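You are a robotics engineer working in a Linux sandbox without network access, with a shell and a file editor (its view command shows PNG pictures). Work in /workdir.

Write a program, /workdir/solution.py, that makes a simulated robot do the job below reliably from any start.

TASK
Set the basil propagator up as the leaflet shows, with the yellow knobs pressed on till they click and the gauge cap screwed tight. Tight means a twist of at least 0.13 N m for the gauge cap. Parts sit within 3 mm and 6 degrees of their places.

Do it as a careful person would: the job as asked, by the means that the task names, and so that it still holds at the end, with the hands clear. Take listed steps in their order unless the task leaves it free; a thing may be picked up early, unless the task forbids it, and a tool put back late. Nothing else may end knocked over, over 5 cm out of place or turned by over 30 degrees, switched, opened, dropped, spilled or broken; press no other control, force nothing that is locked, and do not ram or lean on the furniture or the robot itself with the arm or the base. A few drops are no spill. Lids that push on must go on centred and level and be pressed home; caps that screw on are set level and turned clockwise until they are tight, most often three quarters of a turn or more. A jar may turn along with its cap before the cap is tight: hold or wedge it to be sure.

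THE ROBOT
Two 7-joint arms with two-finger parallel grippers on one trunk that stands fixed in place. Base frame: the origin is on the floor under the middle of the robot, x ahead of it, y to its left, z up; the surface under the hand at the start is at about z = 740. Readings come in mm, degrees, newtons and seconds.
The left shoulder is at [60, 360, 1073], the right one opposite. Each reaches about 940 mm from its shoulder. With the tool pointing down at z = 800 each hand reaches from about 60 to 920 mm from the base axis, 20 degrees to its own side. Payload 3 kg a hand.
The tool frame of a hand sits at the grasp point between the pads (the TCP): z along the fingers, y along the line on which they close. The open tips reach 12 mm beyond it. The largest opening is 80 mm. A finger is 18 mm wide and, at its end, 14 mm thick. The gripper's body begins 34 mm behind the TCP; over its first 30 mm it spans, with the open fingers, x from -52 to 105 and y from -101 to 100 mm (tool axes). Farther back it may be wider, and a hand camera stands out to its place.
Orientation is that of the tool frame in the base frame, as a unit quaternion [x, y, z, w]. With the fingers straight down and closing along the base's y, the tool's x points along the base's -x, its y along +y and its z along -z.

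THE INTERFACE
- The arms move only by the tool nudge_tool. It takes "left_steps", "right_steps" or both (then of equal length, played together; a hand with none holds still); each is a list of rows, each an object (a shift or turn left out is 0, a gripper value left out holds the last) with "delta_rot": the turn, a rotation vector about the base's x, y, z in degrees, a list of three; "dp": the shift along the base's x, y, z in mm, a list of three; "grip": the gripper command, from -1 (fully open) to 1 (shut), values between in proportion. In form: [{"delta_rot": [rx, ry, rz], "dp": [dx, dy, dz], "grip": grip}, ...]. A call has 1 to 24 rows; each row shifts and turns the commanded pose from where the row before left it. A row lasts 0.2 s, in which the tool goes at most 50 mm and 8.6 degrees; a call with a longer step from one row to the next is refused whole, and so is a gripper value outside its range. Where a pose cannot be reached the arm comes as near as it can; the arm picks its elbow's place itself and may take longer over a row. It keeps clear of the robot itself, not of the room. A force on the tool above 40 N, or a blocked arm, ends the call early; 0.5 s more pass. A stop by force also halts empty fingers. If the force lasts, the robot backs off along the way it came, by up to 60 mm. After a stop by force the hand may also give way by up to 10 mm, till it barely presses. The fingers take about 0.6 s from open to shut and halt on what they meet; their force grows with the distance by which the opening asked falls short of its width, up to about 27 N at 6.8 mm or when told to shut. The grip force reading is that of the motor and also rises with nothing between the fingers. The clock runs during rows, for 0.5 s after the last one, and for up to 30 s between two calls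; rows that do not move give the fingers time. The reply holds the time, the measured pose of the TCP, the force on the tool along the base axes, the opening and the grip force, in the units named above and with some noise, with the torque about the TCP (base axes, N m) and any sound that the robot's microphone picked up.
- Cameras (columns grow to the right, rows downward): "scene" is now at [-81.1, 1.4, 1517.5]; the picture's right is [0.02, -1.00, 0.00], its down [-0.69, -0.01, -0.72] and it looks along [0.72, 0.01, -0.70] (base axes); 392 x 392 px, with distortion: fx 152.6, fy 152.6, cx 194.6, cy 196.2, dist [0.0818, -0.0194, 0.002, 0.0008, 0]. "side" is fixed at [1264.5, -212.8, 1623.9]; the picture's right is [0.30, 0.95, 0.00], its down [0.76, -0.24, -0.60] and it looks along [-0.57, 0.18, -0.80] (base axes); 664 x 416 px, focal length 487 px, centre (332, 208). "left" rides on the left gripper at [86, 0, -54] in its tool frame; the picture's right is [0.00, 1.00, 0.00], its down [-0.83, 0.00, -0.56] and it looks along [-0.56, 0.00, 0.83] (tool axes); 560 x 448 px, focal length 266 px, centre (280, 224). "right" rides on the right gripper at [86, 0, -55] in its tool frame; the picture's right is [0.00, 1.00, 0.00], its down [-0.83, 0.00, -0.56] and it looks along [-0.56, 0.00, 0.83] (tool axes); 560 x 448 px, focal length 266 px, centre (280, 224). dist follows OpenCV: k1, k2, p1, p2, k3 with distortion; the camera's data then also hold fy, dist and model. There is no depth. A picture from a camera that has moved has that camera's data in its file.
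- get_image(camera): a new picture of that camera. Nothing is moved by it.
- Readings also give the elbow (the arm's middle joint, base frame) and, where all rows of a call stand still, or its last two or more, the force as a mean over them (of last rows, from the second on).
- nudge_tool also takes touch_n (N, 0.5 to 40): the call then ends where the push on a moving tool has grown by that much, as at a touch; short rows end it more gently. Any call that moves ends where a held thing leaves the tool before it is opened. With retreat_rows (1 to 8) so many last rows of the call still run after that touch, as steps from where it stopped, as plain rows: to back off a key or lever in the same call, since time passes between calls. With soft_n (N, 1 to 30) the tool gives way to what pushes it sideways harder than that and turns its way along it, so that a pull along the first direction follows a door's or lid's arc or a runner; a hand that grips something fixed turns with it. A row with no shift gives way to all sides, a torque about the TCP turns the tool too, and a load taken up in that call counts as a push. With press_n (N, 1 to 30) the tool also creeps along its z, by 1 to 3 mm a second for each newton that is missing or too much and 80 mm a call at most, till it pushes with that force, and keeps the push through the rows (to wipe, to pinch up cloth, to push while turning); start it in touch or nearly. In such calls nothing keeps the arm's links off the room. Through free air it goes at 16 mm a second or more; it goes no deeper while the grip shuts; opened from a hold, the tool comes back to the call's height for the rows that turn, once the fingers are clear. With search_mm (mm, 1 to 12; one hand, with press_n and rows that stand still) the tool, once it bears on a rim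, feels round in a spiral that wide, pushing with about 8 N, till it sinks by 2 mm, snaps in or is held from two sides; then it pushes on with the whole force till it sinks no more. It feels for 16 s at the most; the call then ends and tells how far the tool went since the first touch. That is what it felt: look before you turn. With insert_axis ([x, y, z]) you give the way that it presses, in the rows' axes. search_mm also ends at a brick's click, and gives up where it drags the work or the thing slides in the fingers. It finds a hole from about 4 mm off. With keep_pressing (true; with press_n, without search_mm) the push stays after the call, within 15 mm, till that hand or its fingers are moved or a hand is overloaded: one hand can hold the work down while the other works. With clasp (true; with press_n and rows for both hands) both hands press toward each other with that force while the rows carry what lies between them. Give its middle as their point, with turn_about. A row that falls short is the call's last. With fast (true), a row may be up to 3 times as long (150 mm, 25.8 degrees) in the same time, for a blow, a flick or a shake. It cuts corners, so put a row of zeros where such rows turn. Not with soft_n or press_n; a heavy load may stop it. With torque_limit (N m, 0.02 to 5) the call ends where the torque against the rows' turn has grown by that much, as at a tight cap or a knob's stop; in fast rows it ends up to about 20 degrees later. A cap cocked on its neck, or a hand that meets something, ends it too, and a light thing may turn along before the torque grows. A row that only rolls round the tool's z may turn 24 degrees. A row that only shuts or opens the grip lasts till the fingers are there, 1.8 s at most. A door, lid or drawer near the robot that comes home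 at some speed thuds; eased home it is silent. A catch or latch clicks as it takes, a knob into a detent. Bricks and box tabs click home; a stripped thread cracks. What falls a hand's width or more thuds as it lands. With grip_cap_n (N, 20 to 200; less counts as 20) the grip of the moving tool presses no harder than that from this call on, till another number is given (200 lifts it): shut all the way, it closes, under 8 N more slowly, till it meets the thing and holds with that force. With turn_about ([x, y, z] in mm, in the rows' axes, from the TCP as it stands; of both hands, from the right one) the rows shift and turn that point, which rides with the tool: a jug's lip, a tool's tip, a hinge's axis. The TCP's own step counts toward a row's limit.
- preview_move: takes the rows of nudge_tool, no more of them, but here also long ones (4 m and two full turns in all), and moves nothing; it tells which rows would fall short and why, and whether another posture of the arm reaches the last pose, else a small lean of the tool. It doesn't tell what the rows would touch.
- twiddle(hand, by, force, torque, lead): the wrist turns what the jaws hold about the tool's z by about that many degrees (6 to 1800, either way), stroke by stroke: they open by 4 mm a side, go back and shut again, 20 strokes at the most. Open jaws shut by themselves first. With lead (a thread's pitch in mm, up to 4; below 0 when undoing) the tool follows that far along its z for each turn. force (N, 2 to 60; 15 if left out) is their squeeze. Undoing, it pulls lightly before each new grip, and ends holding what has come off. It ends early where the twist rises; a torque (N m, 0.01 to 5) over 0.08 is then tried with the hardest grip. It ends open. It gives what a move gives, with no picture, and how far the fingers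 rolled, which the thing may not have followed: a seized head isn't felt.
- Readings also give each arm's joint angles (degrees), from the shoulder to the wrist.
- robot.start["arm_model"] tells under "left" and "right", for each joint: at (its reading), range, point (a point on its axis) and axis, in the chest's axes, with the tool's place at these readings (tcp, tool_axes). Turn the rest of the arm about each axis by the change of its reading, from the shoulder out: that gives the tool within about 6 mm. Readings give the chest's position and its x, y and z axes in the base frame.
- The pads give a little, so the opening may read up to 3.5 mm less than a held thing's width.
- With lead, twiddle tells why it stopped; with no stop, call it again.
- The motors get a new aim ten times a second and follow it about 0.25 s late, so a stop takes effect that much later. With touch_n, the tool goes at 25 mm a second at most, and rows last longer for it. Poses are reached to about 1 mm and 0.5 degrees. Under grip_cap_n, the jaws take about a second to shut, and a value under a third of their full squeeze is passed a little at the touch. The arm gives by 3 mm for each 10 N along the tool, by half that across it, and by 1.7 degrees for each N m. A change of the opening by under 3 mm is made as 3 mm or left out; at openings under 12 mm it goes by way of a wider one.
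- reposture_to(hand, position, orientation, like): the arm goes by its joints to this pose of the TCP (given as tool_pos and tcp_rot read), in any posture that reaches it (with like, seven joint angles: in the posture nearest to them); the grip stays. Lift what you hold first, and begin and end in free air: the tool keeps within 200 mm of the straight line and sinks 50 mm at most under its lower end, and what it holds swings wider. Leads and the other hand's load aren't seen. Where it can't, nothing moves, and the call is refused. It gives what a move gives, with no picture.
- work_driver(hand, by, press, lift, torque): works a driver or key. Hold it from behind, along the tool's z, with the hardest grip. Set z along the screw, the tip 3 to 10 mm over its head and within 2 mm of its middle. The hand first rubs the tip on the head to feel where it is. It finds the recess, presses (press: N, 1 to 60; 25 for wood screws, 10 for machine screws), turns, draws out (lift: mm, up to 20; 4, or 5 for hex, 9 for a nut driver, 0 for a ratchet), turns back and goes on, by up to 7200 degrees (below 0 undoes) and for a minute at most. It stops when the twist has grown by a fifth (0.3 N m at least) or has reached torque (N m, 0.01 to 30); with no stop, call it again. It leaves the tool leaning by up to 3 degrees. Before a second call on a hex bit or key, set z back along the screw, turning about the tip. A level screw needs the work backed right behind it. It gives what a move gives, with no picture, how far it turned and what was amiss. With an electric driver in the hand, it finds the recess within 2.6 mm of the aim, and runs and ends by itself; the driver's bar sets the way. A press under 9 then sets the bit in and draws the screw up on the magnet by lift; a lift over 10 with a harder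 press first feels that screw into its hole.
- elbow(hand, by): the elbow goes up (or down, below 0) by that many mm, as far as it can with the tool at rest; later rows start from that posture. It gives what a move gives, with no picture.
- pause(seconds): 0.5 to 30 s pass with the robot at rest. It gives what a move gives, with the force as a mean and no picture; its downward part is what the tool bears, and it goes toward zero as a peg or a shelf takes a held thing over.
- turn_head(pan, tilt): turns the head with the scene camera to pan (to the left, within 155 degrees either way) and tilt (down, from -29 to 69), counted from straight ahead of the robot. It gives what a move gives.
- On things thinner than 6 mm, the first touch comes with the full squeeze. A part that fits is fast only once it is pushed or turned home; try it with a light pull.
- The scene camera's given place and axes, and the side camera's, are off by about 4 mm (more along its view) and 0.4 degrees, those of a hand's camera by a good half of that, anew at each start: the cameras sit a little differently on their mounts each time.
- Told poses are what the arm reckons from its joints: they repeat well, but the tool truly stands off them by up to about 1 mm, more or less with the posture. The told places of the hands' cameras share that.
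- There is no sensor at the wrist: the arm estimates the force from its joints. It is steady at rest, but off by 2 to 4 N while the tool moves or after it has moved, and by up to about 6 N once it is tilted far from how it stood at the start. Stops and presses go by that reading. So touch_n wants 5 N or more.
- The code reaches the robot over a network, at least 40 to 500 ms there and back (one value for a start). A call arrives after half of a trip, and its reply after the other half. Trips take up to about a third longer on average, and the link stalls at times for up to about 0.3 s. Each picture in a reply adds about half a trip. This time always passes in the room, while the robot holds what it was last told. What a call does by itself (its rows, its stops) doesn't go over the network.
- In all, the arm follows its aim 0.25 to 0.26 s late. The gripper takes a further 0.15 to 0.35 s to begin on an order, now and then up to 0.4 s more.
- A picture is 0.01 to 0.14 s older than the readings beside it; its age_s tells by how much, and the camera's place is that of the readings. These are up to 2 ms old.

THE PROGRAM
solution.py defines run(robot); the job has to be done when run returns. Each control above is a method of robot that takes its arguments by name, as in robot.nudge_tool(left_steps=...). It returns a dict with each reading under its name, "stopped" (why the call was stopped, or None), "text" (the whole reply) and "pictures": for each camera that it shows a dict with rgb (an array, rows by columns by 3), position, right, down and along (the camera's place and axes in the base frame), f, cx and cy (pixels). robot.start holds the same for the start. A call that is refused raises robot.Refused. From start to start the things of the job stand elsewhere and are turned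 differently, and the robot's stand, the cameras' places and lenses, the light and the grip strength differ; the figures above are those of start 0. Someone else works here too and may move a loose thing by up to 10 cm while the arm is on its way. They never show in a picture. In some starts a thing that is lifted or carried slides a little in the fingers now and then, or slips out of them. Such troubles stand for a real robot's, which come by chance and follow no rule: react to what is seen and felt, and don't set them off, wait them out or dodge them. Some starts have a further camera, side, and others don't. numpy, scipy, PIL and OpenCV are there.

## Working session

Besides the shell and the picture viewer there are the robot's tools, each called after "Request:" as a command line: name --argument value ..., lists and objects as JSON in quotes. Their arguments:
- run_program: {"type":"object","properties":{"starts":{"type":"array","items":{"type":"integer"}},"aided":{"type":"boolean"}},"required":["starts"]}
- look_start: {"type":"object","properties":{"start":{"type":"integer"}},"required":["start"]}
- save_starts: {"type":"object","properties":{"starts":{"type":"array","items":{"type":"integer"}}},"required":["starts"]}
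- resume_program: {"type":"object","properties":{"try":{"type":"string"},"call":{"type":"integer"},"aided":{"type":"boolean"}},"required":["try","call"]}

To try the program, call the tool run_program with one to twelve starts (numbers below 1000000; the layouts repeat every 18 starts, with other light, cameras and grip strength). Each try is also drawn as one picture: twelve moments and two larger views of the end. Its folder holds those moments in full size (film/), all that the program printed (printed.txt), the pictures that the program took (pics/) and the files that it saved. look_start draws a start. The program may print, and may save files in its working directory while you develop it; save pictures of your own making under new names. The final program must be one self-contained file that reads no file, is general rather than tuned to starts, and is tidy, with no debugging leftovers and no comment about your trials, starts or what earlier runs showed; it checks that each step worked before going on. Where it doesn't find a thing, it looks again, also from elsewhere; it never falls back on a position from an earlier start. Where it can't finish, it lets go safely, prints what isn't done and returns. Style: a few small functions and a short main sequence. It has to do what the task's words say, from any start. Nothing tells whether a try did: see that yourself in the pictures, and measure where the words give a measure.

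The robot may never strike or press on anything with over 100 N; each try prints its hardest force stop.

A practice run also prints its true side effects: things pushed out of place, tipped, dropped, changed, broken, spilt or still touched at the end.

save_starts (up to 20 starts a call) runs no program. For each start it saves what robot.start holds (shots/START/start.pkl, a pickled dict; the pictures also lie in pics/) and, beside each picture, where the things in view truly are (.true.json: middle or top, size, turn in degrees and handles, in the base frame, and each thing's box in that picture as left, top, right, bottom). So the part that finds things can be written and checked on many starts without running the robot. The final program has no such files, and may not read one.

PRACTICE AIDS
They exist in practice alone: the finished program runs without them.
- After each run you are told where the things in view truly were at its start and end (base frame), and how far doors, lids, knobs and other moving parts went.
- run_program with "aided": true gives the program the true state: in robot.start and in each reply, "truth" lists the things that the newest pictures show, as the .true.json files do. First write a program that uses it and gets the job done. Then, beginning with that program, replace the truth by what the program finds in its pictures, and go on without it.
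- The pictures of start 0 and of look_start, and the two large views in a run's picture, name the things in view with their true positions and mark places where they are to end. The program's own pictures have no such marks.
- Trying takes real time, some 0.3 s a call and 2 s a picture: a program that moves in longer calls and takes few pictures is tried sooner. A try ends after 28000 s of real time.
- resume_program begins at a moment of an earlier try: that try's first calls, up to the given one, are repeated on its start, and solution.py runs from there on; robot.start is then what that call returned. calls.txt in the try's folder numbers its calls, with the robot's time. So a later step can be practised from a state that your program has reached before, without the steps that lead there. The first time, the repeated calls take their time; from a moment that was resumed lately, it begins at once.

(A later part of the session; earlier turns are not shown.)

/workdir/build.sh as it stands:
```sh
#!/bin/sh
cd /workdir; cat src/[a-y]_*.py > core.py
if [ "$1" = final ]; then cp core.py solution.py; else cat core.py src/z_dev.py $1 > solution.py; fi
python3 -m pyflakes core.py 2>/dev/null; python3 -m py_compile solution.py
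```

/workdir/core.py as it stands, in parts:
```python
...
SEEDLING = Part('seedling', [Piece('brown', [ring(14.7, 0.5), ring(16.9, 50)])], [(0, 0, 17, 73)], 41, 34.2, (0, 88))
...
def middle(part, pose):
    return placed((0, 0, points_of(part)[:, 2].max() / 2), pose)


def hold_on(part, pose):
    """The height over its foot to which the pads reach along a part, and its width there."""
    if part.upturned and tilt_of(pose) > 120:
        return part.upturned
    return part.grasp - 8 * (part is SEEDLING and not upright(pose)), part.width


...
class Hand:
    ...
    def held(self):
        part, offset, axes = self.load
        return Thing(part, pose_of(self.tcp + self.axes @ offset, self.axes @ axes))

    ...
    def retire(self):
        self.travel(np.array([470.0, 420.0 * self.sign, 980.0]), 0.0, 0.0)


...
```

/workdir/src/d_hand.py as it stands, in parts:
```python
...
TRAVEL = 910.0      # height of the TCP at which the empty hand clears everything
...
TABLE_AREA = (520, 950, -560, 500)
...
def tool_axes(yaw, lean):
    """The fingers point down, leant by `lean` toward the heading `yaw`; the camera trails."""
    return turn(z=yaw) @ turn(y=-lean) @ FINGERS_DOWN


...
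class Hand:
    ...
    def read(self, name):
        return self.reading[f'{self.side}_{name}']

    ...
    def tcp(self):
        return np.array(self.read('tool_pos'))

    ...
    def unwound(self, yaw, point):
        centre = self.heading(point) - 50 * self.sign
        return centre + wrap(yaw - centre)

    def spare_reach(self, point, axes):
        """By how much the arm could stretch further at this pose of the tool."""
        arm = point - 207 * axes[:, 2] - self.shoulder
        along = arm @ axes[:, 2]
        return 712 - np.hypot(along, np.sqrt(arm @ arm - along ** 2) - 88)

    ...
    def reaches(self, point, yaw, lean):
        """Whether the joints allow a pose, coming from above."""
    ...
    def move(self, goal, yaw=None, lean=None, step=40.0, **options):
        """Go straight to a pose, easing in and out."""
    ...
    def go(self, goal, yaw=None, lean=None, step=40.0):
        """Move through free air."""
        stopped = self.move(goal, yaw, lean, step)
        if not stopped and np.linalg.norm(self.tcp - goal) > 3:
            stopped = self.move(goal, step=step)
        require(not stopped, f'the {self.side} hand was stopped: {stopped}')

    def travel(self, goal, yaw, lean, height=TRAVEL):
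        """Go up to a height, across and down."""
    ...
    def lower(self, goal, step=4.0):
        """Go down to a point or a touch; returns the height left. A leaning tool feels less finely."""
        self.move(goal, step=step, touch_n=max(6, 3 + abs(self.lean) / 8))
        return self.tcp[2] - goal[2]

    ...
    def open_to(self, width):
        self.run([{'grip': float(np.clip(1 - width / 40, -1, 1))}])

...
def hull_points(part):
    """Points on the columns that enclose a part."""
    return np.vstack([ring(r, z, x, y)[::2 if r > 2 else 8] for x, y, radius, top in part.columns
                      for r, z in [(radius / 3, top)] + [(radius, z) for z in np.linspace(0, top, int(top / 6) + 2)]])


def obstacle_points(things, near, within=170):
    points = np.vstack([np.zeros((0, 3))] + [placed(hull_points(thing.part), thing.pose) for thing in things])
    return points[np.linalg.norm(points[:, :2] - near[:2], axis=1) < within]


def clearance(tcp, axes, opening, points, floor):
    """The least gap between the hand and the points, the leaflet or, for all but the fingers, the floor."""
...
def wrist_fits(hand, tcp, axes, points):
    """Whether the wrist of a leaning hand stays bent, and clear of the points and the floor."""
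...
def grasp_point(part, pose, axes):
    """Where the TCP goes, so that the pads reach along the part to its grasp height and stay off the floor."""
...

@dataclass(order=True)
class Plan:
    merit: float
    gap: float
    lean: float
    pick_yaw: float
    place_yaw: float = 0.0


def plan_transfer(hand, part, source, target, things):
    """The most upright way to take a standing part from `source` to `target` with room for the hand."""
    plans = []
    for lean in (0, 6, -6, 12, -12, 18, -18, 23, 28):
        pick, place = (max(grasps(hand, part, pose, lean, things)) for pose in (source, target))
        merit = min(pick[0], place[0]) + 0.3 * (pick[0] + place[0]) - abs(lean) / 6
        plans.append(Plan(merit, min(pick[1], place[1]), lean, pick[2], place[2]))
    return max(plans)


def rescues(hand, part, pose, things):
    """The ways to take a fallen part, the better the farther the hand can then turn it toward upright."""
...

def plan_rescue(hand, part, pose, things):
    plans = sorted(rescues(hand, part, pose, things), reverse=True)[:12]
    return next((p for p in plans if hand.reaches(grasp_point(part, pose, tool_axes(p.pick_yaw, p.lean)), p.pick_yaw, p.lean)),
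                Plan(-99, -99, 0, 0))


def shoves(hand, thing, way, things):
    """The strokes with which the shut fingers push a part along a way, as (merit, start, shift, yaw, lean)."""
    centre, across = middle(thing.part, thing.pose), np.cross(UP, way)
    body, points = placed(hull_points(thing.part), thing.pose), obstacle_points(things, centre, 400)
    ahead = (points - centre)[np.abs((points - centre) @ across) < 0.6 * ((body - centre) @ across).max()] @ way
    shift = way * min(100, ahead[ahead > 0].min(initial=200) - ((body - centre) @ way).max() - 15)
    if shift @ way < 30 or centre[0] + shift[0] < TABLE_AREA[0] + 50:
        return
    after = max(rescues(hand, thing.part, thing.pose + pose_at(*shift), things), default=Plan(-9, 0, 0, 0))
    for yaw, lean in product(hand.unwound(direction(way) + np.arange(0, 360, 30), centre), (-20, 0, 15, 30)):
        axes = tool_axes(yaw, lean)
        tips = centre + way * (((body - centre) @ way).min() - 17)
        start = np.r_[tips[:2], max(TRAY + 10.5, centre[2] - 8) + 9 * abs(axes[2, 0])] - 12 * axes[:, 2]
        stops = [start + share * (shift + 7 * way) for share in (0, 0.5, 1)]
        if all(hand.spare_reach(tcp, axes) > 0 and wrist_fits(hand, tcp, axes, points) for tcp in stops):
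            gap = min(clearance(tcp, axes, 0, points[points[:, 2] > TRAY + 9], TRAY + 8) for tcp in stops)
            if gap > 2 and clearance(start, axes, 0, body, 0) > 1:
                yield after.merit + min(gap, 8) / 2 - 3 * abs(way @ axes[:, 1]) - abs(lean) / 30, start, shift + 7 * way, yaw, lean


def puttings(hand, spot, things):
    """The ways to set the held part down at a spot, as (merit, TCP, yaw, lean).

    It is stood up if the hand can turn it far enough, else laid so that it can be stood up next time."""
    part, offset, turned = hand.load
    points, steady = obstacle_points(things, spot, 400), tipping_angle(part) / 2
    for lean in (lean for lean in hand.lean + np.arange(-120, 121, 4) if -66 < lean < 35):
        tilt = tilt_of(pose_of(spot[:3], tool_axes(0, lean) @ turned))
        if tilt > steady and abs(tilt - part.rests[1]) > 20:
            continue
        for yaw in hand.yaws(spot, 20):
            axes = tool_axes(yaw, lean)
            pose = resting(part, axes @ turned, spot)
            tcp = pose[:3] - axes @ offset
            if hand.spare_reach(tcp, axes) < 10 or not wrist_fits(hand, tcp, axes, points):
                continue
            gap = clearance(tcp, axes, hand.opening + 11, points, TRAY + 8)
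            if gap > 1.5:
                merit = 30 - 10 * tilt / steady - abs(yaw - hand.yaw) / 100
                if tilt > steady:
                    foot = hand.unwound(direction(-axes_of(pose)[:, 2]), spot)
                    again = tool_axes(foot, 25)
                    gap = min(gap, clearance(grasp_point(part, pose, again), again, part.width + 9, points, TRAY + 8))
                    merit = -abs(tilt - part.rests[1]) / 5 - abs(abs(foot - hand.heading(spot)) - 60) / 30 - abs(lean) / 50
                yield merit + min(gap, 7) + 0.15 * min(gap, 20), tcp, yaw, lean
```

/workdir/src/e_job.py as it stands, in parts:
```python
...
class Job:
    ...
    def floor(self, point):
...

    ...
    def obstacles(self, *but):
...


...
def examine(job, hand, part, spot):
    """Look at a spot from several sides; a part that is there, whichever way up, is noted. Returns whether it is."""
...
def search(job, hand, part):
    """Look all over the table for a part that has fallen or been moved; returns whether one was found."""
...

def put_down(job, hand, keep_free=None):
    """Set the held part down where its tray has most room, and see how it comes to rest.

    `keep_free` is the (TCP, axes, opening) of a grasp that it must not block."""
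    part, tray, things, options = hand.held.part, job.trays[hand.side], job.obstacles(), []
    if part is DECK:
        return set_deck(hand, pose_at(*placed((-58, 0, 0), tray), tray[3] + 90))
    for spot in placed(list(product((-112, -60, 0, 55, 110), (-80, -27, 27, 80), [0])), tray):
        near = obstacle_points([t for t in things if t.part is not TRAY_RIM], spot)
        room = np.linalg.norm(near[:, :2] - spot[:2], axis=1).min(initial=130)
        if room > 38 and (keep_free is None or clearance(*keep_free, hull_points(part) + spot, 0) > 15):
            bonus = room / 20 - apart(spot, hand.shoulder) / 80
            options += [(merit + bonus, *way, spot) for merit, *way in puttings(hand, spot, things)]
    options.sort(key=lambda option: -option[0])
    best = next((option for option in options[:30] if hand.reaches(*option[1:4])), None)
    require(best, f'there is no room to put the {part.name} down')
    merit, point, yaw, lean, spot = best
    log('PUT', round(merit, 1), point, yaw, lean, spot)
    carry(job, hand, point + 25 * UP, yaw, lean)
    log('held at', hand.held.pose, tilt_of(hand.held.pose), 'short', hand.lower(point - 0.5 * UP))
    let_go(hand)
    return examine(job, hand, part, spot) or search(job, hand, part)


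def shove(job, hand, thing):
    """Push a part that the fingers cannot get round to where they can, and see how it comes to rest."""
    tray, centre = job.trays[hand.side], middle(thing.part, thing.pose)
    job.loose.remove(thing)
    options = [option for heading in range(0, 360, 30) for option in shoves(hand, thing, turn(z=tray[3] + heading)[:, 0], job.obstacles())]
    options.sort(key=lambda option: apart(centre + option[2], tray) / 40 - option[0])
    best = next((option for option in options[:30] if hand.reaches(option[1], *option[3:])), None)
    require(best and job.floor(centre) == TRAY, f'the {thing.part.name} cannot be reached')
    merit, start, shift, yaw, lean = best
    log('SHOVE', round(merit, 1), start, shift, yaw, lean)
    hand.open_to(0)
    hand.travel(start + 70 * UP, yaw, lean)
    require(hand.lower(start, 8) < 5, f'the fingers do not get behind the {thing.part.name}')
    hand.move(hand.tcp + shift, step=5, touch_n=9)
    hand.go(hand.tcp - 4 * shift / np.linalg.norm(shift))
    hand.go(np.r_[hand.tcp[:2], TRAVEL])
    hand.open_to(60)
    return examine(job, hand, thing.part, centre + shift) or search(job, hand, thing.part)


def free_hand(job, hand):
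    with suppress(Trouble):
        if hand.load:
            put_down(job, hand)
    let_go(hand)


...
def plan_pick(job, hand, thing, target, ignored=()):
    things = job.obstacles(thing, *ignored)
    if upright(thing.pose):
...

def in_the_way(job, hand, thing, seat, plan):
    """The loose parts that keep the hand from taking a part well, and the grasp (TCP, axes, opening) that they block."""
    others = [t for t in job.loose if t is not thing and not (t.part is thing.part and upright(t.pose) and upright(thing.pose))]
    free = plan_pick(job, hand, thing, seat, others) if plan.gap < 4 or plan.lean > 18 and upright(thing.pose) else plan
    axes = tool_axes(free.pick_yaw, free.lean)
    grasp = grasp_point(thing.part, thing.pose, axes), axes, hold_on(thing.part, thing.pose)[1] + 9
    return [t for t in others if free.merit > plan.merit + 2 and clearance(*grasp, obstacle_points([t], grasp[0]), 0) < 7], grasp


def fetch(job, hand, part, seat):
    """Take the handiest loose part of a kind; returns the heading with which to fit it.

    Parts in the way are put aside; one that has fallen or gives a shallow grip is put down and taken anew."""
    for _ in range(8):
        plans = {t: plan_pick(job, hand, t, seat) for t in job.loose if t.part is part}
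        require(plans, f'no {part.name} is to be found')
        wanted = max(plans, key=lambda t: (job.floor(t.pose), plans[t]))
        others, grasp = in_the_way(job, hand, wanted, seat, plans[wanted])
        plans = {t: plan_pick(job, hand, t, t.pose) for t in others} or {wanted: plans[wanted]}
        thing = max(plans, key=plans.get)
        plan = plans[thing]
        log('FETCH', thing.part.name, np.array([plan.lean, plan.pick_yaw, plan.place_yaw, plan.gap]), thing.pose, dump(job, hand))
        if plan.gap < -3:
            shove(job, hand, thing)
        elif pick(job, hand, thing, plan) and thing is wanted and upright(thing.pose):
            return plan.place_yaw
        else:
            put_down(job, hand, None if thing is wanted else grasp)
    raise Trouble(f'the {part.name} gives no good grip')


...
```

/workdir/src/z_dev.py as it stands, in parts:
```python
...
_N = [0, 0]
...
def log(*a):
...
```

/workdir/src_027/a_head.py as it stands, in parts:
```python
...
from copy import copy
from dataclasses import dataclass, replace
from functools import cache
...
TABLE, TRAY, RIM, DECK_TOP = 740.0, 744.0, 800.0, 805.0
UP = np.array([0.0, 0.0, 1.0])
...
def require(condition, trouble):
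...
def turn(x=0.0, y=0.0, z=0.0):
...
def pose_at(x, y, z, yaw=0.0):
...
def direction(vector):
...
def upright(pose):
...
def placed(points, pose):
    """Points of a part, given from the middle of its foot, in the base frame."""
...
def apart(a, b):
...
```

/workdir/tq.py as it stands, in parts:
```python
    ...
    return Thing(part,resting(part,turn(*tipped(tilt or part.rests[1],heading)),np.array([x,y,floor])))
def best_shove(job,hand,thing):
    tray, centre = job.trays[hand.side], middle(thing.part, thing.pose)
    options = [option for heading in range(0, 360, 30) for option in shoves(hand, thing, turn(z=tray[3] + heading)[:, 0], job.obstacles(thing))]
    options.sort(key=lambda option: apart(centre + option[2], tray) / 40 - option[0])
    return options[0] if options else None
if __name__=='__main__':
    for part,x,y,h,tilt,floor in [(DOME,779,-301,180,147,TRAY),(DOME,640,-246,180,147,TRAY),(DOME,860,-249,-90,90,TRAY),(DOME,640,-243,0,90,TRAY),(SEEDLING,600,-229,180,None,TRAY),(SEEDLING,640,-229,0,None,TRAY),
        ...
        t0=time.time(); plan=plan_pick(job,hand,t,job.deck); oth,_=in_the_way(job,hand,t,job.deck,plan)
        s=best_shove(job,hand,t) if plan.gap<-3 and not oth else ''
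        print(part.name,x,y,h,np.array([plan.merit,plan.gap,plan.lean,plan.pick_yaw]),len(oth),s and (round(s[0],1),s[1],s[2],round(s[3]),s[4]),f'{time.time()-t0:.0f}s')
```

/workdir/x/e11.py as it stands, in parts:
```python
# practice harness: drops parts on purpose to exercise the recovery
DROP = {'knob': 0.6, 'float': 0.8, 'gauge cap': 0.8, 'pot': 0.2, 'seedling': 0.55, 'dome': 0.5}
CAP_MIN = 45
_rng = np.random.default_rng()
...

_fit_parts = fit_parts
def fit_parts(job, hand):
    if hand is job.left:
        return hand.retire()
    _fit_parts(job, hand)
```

View /workdir/start0/pics/000_side.png

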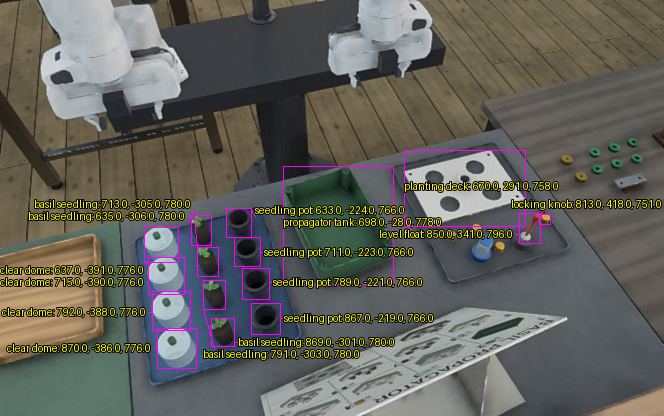

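```bash
cd /workdir; cat ed.py; python3 - <<'E'
import re
def sub(f,a,b):
    s=open(f).read(); assert s.count(a)==1,(f,a[:50],s.count(a)); open(f,'w').write(s.replace(a,b))
def between(f,a,b,new):
    s=open(f).read(); i=s.index(a); j=s.index(b,i); open(f,'w').write(s[:i]+new+s[j:])
H,J='src/d_hand.py','src/e_job.py'
sub('src/a_head.py','import dataclass, replace','import dataclass, field, replace')
between(H,'@dataclass(order=True)','def plan_transfer','''@dataclass(order=True)
class Plan:
    """A way to get at a part. One with a stroke, which lists points of the TCP, shoves it instead of taking it."""
    merit: float = -99.0
    gap: float = -99.0
    lean: float = 0.0
    pick_yaw: float = 0.0
    place_yaw: float = 0.0
    stroke: list = field(default=None, compare=False)

    @property
    def axes(self):
        return tool_axes(self.pick_yaw, self.lean)


''')
between(H,'def plan_rescue','def puttings','''def plan_rescue(hand, part, pose, things):
    plans = sorted(rescues(hand, part, pose, things), reverse=True)[:12]
    return next((p for p in plans if hand.reaches(grasp_point(part, pose, p.axes), p.pick_yaw, p.lean)), Plan())


def shoves(hand, thing, way, things, home):
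    """The strokes with which the shut fingers push a part along a way, the better the nearer it gets to `home`."""
    centre, across = middle(thing.part, thing.pose), np.cross(UP, way)
    body, points = placed(hull_points(thing.part), thing.pose), obstacle_points(things, centre, 400)
    ahead = (points - centre)[np.abs((points - centre) @ across) < 0.6 * ((body - centre) @ across).max()] @ way
    length = min(100, ahead[ahead > 0].min(initial=200) - ((body - centre) @ way).max() - 10)
    if length < 20 or centre[0] + length * way[0] < TABLE_AREA[0] + 50:
        return
    after = max(rescues(hand, thing.part, thing.pose + pose_at(*length * way), things), default=Plan(-9))
    merit = after.merit - apart(centre + length * way, home) / 40
    for yaw, lean in product(hand.unwound(direction(way) + np.arange(0, 360, 30), centre), (-30, -15, 0, 15, 30)):
        axes = tool_axes(yaw, lean)
        start = np.r_[centre[:2], max(TRAY + 10.5, centre[2] - 8) + 9 * abs(axes[2, 0])] - 12 * axes[:, 2]
        start = next(start - back * way for back in range(20, 200, 3) if clearance(start - back * way, axes, 0, body, 0) > 5)
        stroke = np.linspace(start, start + (length + 6) * way, 3)
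        if all(hand.spare_reach(tcp, axes) > 0 and wrist_fits(hand, tcp, axes, points) for tcp in stroke):
            gap = min(clearance(tcp, axes, 0, points[points[:, 2] > TRAY + 9], TRAY + 8) for tcp in stroke)
            if gap > 2:
                yield Plan(merit + min(gap, 8) / 2 - 3 * abs(way @ axes[:, 1]) - abs(lean) / 30, gap, lean, yaw, stroke=stroke)


''')
between(J,'def shove(','def free_hand','''def plan_shove(job, hand, thing, ignored=()):
    tray, things = job.trays[hand.side], job.obstacles(thing, *ignored)
    ways = [turn(z=tray[3] + heading)[:, 0] for heading in range(0, 360, 30) if job.floor(thing.pose) == TRAY]
    plans = sorted((plan for way in ways for plan in shoves(hand, thing, way, things, tray)), reverse=True)[:20]
    return next((p for p in plans if hand.reaches(p.stroke[0], p.pick_yaw, p.lean)), Plan())


def shove(job, hand, thing):
    """Push a part that the fingers cannot get round to where they can, and see how it comes to rest."""
    plan = plan_shove(job, hand, thing)
    job.loose.remove(thing)
    require(plan.gap > 0, f'the {thing.part.name} cannot be reached')
    start, shift = plan.stroke[0], plan.stroke[-1] - plan.stroke[0]
    log('SHOVE', round(plan.merit, 1), start, shift, plan.pick_yaw, plan.lean)
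    hand.open_to(0)
    hand.travel(start + 70 * UP, plan.pick_yaw, plan.lean)
    require(hand.lower(start, 8) < 5, f'the fingers do not get behind the {thing.part.name}')
    hand.move(hand.tcp + shift, step=5, touch_n=9)
    hand.go(hand.tcp - 4 * shift / np.linalg.norm(shift))
    hand.go(np.r_[hand.tcp[:2], TRAVEL])
    hand.open_to(60)
    return examine(job, hand, thing.part, middle(thing.part, thing.pose) + shift) or search(job, hand, thing.part)


''')
between(J,'def in_the_way','def fetch','''def in_the_way(job, hand, thing, seat, plan):
    """The loose parts that keep the hand from getting at a part, and the poses (TCP, axes, opening) that they block."""
    others = [t for t in job.loose if t is not thing and not (t.part is thing.part and upright(t.pose) and upright(thing.pose))]
    free = plan_pick(job, hand, thing, seat, others) if plan.gap < 4 or plan.lean > 18 and upright(thing.pose) else plan
    poses = [(grasp_point(thing.part, thing.pose, free.axes), free.axes, hold_on(thing.part, thing.pose)[1] + 9)]
    if free.gap < -3:
        plan, free = plan_shove(job, hand, thing), plan_shove(job, hand, thing, others)
        poses = [(tcp, free.axes, 0) for tcp in free.stroke] if free.gap > 0 else []
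    return [t for t in others if free.merit > plan.merit + 2 and blocks(poses, obstacle_points([t], t.pose), 7)], poses


''')
sub(J,'''def put_down(job, hand, keep_free=None):''','''def blocks(poses, points, margin):
    """Whether points are in the way of the hand at any of the poses (TCP, axes, opening)."""
    return any(clearance(*pose, points, 0) < margin for pose in poses)


def put_down(job, hand, keep_free=()):''')
sub(J,'''    """Set the held part down where its tray has most room, and see how it comes to rest.

    `keep_free` is the (TCP, axes, opening) of a grasp that it must not block."""''','''    """Set the held part down where its tray has most room and it blocks none of some poses; see how it comes to rest."""''')
sub(J,'(keep_free is None or clearance(*keep_free, hull_points(part) + spot, 0) > 15)','not blocks(keep_free, hull_points(part) + spot, 15)')
sub(J,'others, grasp = in_the_way','others, poses = in_the_way')
sub(J,'None if thing is wanted else grasp','() if thing is wanted else poses')
E
./build.sh; python3 - <<'E'
import re
s=open('/workdir/tq.py').read()
i=s.index('def best_shove'); j=s.index("if __name__")
s=s[:i]+s[j:]
i=s.index("        s=best_shove")
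s=s[:i]+'''        s=plan_shove(job,hand,t) if plan.gap<-3 and not oth else ''
        print(part.name,x,y,h,np.array([plan.merit,plan.gap,plan.lean,plan.pick_yaw]),len(oth),s and (round(s.merit,1),s.stroke is not None and (s.stroke[0],s.stroke[2]-s.stroke[0]),round(s.pick_yaw),s.lean),f'{time.time()-t0:.0f}s')
'''
open('/workdir/tq.py','w').write(s)
E
python3 tq.py
```

```text
def sub(path, old, new, n=1):
    path='src/'+path if not path.startswith(('src/','x/')) else path
    s=open(path).read()
    assert s.count(old)>=1, (path, old)
    s=s.replace(old,new) if n==0 else s.replace(old,new,n)
    open(path,'w').write(s)
def between(path, a, b, new):
    """replace from the start of a up to the start of b (or the end)"""
    path='src/'+path
    s=open(path).read()
    i=s.index(a); j=len(s) if b is None else s.index(b,i+1)
    open(path,'w').write(s[:i]+new+s[j:])
dome 779 -301 180 [ 3.3 27.6 30.  -0. ] 0  0s
dome 640 -246 180 [ 1.3  7.7 20.   0. ] 0  0sTraceback (most recent call last):
  File "/workdir/core.py", line 736, in shoves
    start = next(start - back * way for back in range(20, 200, 3) if clearance(start - back * way, axes, 0, body, 0) > 5)
StopIteration

The above exception was the direct cause of the following exception:

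Traceback (most recent call last):
  File "/workdir/tq.py", line 26, in <module>
    t0=time.time(); plan=plan_pick(job,hand,t,job.deck); oth,_=in_the_way(job,hand,t,job.deck,plan)
                                                               ~~~~~~~~~~^^^^^^^^^^^^^^^^^^^^^^^^^^
  File "/workdir/core.py", line 1080, in in_the_way
    plan, free = plan_shove(job, hand, thing), plan_shove(job, hand, thing, others)
                 ~~~~~~~~~~^^^^^^^^^^^^^^^^^^
  File "/workdir/core.py", line 1028, in plan_shove
    plans = sorted((plan for way in ways for plan in shoves(hand, thing, way, things, tray)), reverse=True)[:20]
            ~~~~~~^^^^^^^^^^^^^^^^^^^^^^^^^^^^^^^^^^^^^^^^^^^^^^^^^^^^^^^^^^^^^^^^^^^^^^^^^^^^^^^^^^^^^^^^^
  File "/workdir/core.py", line 1028, in <genexpr>
    plans = sorted((plan for way in ways for plan in shoves(hand, thing, way, things, tray)), reverse=True)[:20]
                                                     ~~~~~~^^^^^^^^^^^^^^^^^^^^^^^^^^^^^^^^
RuntimeError: generator raised StopIteration
```

```bash
cd /workdir; python3 - <<'E'
from ed import *
between('d_hand.py',"        start = np.r_[centre[:2], max(TRAY + 10.5","def puttings",'''        point = np.r_[centre[:2], max(TRAY + 10.5, centre[2] - 8) + 9 * abs(axes[2, 0])] - 12 * axes[:, 2]
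        back = next((back for back in range(20, 90, 3) if clearance(point - back * way, axes, 0, body, 0) > 5), None)
        stroke = point + np.outer(np.linspace(0, length + 6, 3) - (back or 0), way)
        if back and all(hand.spare_reach(tcp, axes) > 0 and wrist_fits(hand, tcp, axes, points) for tcp in stroke):
            gap = min(clearance(tcp, axes, 0, points[points[:, 2] > TRAY + 9], TRAY + 8) for tcp in stroke)
            if gap > 2:
                yield Plan(merit + min(gap, 8) / 2 - 3 * abs(way @ axes[:, 1]) - abs(lean) / 30, gap, lean, yaw, stroke=stroke)


''')
E
./build.sh; python3 tq.py
```

```text
dome 779 -301 180 [ 3.3 27.6 30.  -0. ] 0  0s
dome 640 -246 180 [ 1.3  7.7 20.   0. ] 0  0s
dome 860 -249 -90 [-99. -99.   0.   0.] 0 (np.float64(5.6), (array([ 887.3, -189.7,  780.4]), array([-53. , -91.8,   0. ])), -30, 30) 3s
dome 640 -243 0 [ -1.6   3.7   0.  180. ] 0  0s
seedling 600 -229 180 [-99. -99.   0.   0.] 0 (np.float64(7.5), (array([ 541.1, -198.1,  768.4]), array([ 91.8, -53. ,   0. ])), -90, -15) 6s
seedling 640 -229 0 [-99. -99.   0.   0.] 0 (np.float64(0.3), (array([ 659. , -196.1,  766.5]), array([-23.6, -40.9,   0. ])), 90, 0) 10s
seedling 877 -350 90 [-99. -99.   0.   0.] 2  2s
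seedling 860 -350 0 [-99. -99.   0.   0.] 4  2s
seedling 860 -350 180 [-99. -99.   0.   0.] 2  0s
seedling 592 -300 90 [  1.4  13.1 -40.   90. ] 0  0s
seedling 650 -190 0 [-99. -99.   0.   0.] 0 (np.float64(-2.9), (array([ 603. , -193.1,  768.4]), array([106.,   0.,   0.])), -90, -15) 2s
pot 740 -144 90 [-99. -99.   0.   0.] 0 (np.float64(-12.9), (array([743.1, -94. , 768.7]), array([  0., -33.,   0.])), 0, -15) 10s
seedling 700 -380 0 [-99. -99.   0.   0.] 2  0s
```

```bash
cd /workdir; python3 - <<'E'
s=open('x/e11.py').read()
i=s.index('_fit_parts = fit_parts')
s=s[:i]+'''_fit_parts = fit_parts
_SIDE = 'left' if _rng.random() < 0.4 else 'right'
def fit_parts(job, hand):
    log('SIDE', _SIDE)
    if hand.side != _SIDE:
        return hand.retire()
    _fit_parts(job, hand)

def _truth(hand, what, name):
    r = hand.robot.get_image(camera=hand.side)
    t = [x for x in r.get('truth', []) if name in x['name'] and 'centre' in x and (name != 'seedling' or 'pot' not in x['name'])]
    if t:
        x = min(t, key=lambda x: np.linalg.norm(np.array(x['centre']) - hand.tcp))
        log('TRUTH', what, x['name'], x['centre'], 'tilt', x.get('tilt'), 'size', x['size'], x.get('foot_top_z'))
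    cv2.imwrite(f'rel{_N[0]:03d}{what}.png', r['pictures'][hand.side]['rgb'][..., ::-1])
_put, _let_go, _putting = put_down, let_go, [False]
def put_down(job, hand, *a):
    _putting[0] = hand.held.part is SEEDLING
    if _putting[0]: _truth(hand, 'a_picked', 'seedling')
    try:
        return _put(job, hand, *a)
    finally:
        _putting[0] = False
def let_go(hand):
    if not _putting[0] or not hand.load:
        return _let_go(hand)
    _truth(hand, 'b_down', 'seedling')
    hand.load = None
    hand.open_to(hand.opening + 11)
    _truth(hand, 'c_open', 'seedling')
    hand.go(np.r_[hand.tcp[:2], max(TRAVEL, hand.tcp[2] + 30)], step=20)
    _truth(hand, 'd_up', 'seedling')
'''
s=s.replace("CAP_MIN = 45","CAP_MIN = 50").replace("'pot': 0.2, 'seedling': 0.55, 'dome': 0.5","'pot': 0.2, 'seedling': 0.6, 'dome': 0.5")
open('x/e12.py','w').write(s)
E
./build.sh x/e12.py; cat ev.py; cat pt.py; cat lg2.sh
```

```text
import sys,glob,re
# ev.py RUN part [max lines per event]: condensed story of every install with a trouble
run,part=sys.argv[1:3]; cap=int(sys.argv[3]) if len(sys.argv)>3 else 12
def short(l):
    l=re.sub(r'-?\d+\.\d*(e-?\d+)?',lambda m:(f'{float(m.group()):.0f}' if abs(float(m.group()))>=3 else f'{float(m.group()):.2g}'),l)
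    return re.sub(r' +',' ',l).replace('[ ','[').replace(' ]',']').strip()
for f in sorted(glob.glob(f'runs/{run}*/log.txt')):
    ev=[]; cur=None
    for i,l in enumerate(open(f),1):
        if l.startswith('INSTALL'): cur=[l.split('(')[0][8:].strip(),i,[]]; ev.append(cur)
        if cur is None: continue
        if l.startswith('FETCH'):
            m=re.match(r'FETCH (.*?) \[(.*?)\] \[(.*?)\]',l); p=[float(x) for x in m[3].split()]; q=[float(x) for x in m[2].split()]
            import math
            cur[2].append(f'F({"" if m[1]==cur[0] else m[1]+" "}{p[0]:.0f},{p[1]:.0f} t{math.hypot(p[4],p[5]):.0f} l{q[0]:.0f} y{q[1]:.0f} g{q[3]:.0f})@{i}')
        elif l.startswith('PUT'):
            v=[float(x) for x in re.findall(r'-?\d+\.?\d*',l)]; cur[2].append(f'P(m{v[0]:.0f} {v[1]:.0f},{v[2]:.0f} y{v[4]:.0f} l{v[5]:.0f})')
        elif l.startswith('TROUBLE'): cur[2].append('T:'+' '.join(l.split()[1:-1]).replace('the '+cur[0],'').replace('dropped on purpose','DROP').strip())
        elif l.startswith('GAVE'): cur[2].append('GAVE UP')
        elif l.startswith('Traceback'): cur[2].append('CRASH')
        elif l.startswith('#') and re.search('passed its limit|blocked',l): cur[2].append('FORCE')
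    for name,i,e in ev:
        if (part=='all' or name==part) and len(e)>1:
            print(f.split('/')[1][4:].replace('start',''),name,' '.join(e[:cap]), f'..+{len(e)-cap} {e[-1]}' if len(e)>cap else '')
import sys,glob,re,math
# every put-down: plan, state at release, outcome
for f in sorted(glob.glob(f'runs/{sys.argv[1]}*/log.txt')):
    part=None; put=None; n=0
    for i,l in enumerate(open(f),1):
        if l.startswith('FETCH'): part=re.match(r'FETCH (.*?) \[',l)[1]; pl=float(l.split('[')[1].split()[0]); t0=[float(x) for x in l.split('[')[2].strip(' ]\n').split()]; ih=''
        if l.startswith('in hand'): ih=re.sub(' +',' ',l[8:].strip())
        if l.startswith('PUT'): put=[float(x) for x in re.findall(r'-?\d+\.?\d*',l)]
        if l.startswith('held at'): v=l.split(']')[1].split(); tilt,short=float(v[0]),float(v[2])
        if put and l.startswith('  locate'):
            m=re.search(r'floor \S+ \[(.*?)\] (\S+) tilt (\d+)',l); p=[float(x) for x in m[1].split()]
            if part in sys.argv[2:] and (math.hypot(*t0[4:])>8):
                print(f.split('/')[1][9:],i,part,f'pick l{pl:.0f} put {put[1]:.0f},{put[2]:.0f},{put[3]:.0f} y{put[4]:.0f} l{put[5]:.0f} tilt {tilt:.0f} short {short:.1f} -> t{m[3]} m{m[2]} moved {math.hypot(p[0]-put[6],p[1]-put[7]):.0f}',ih)
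            put=None
#!/bin/sh
# lg2.sh run first_line count [w]: high-level log
grep -n -E '^(INSTALL|DROP|TROUBLE|FETCH|PUT|held|GAVE|NOT SEATED|cramped|pinch|in hand|  locate|preview.*(short|cannot)|Traceback|#.*(limit|blocked|heard))' runs/$1*/log.txt | awk -F: -v a=$2 '$1>=a' | head -$3 | sed -e 's/  */ /g' -e 's/\[ /[/g' -e 's/ \]/]/g' -e 's/ 0\. 0\. 0\.\]/]/' -e 's/\([0-9]\.[0-9][0-9]\)[0-9]*/\1/g' | cut -c1-${4:-150}
```

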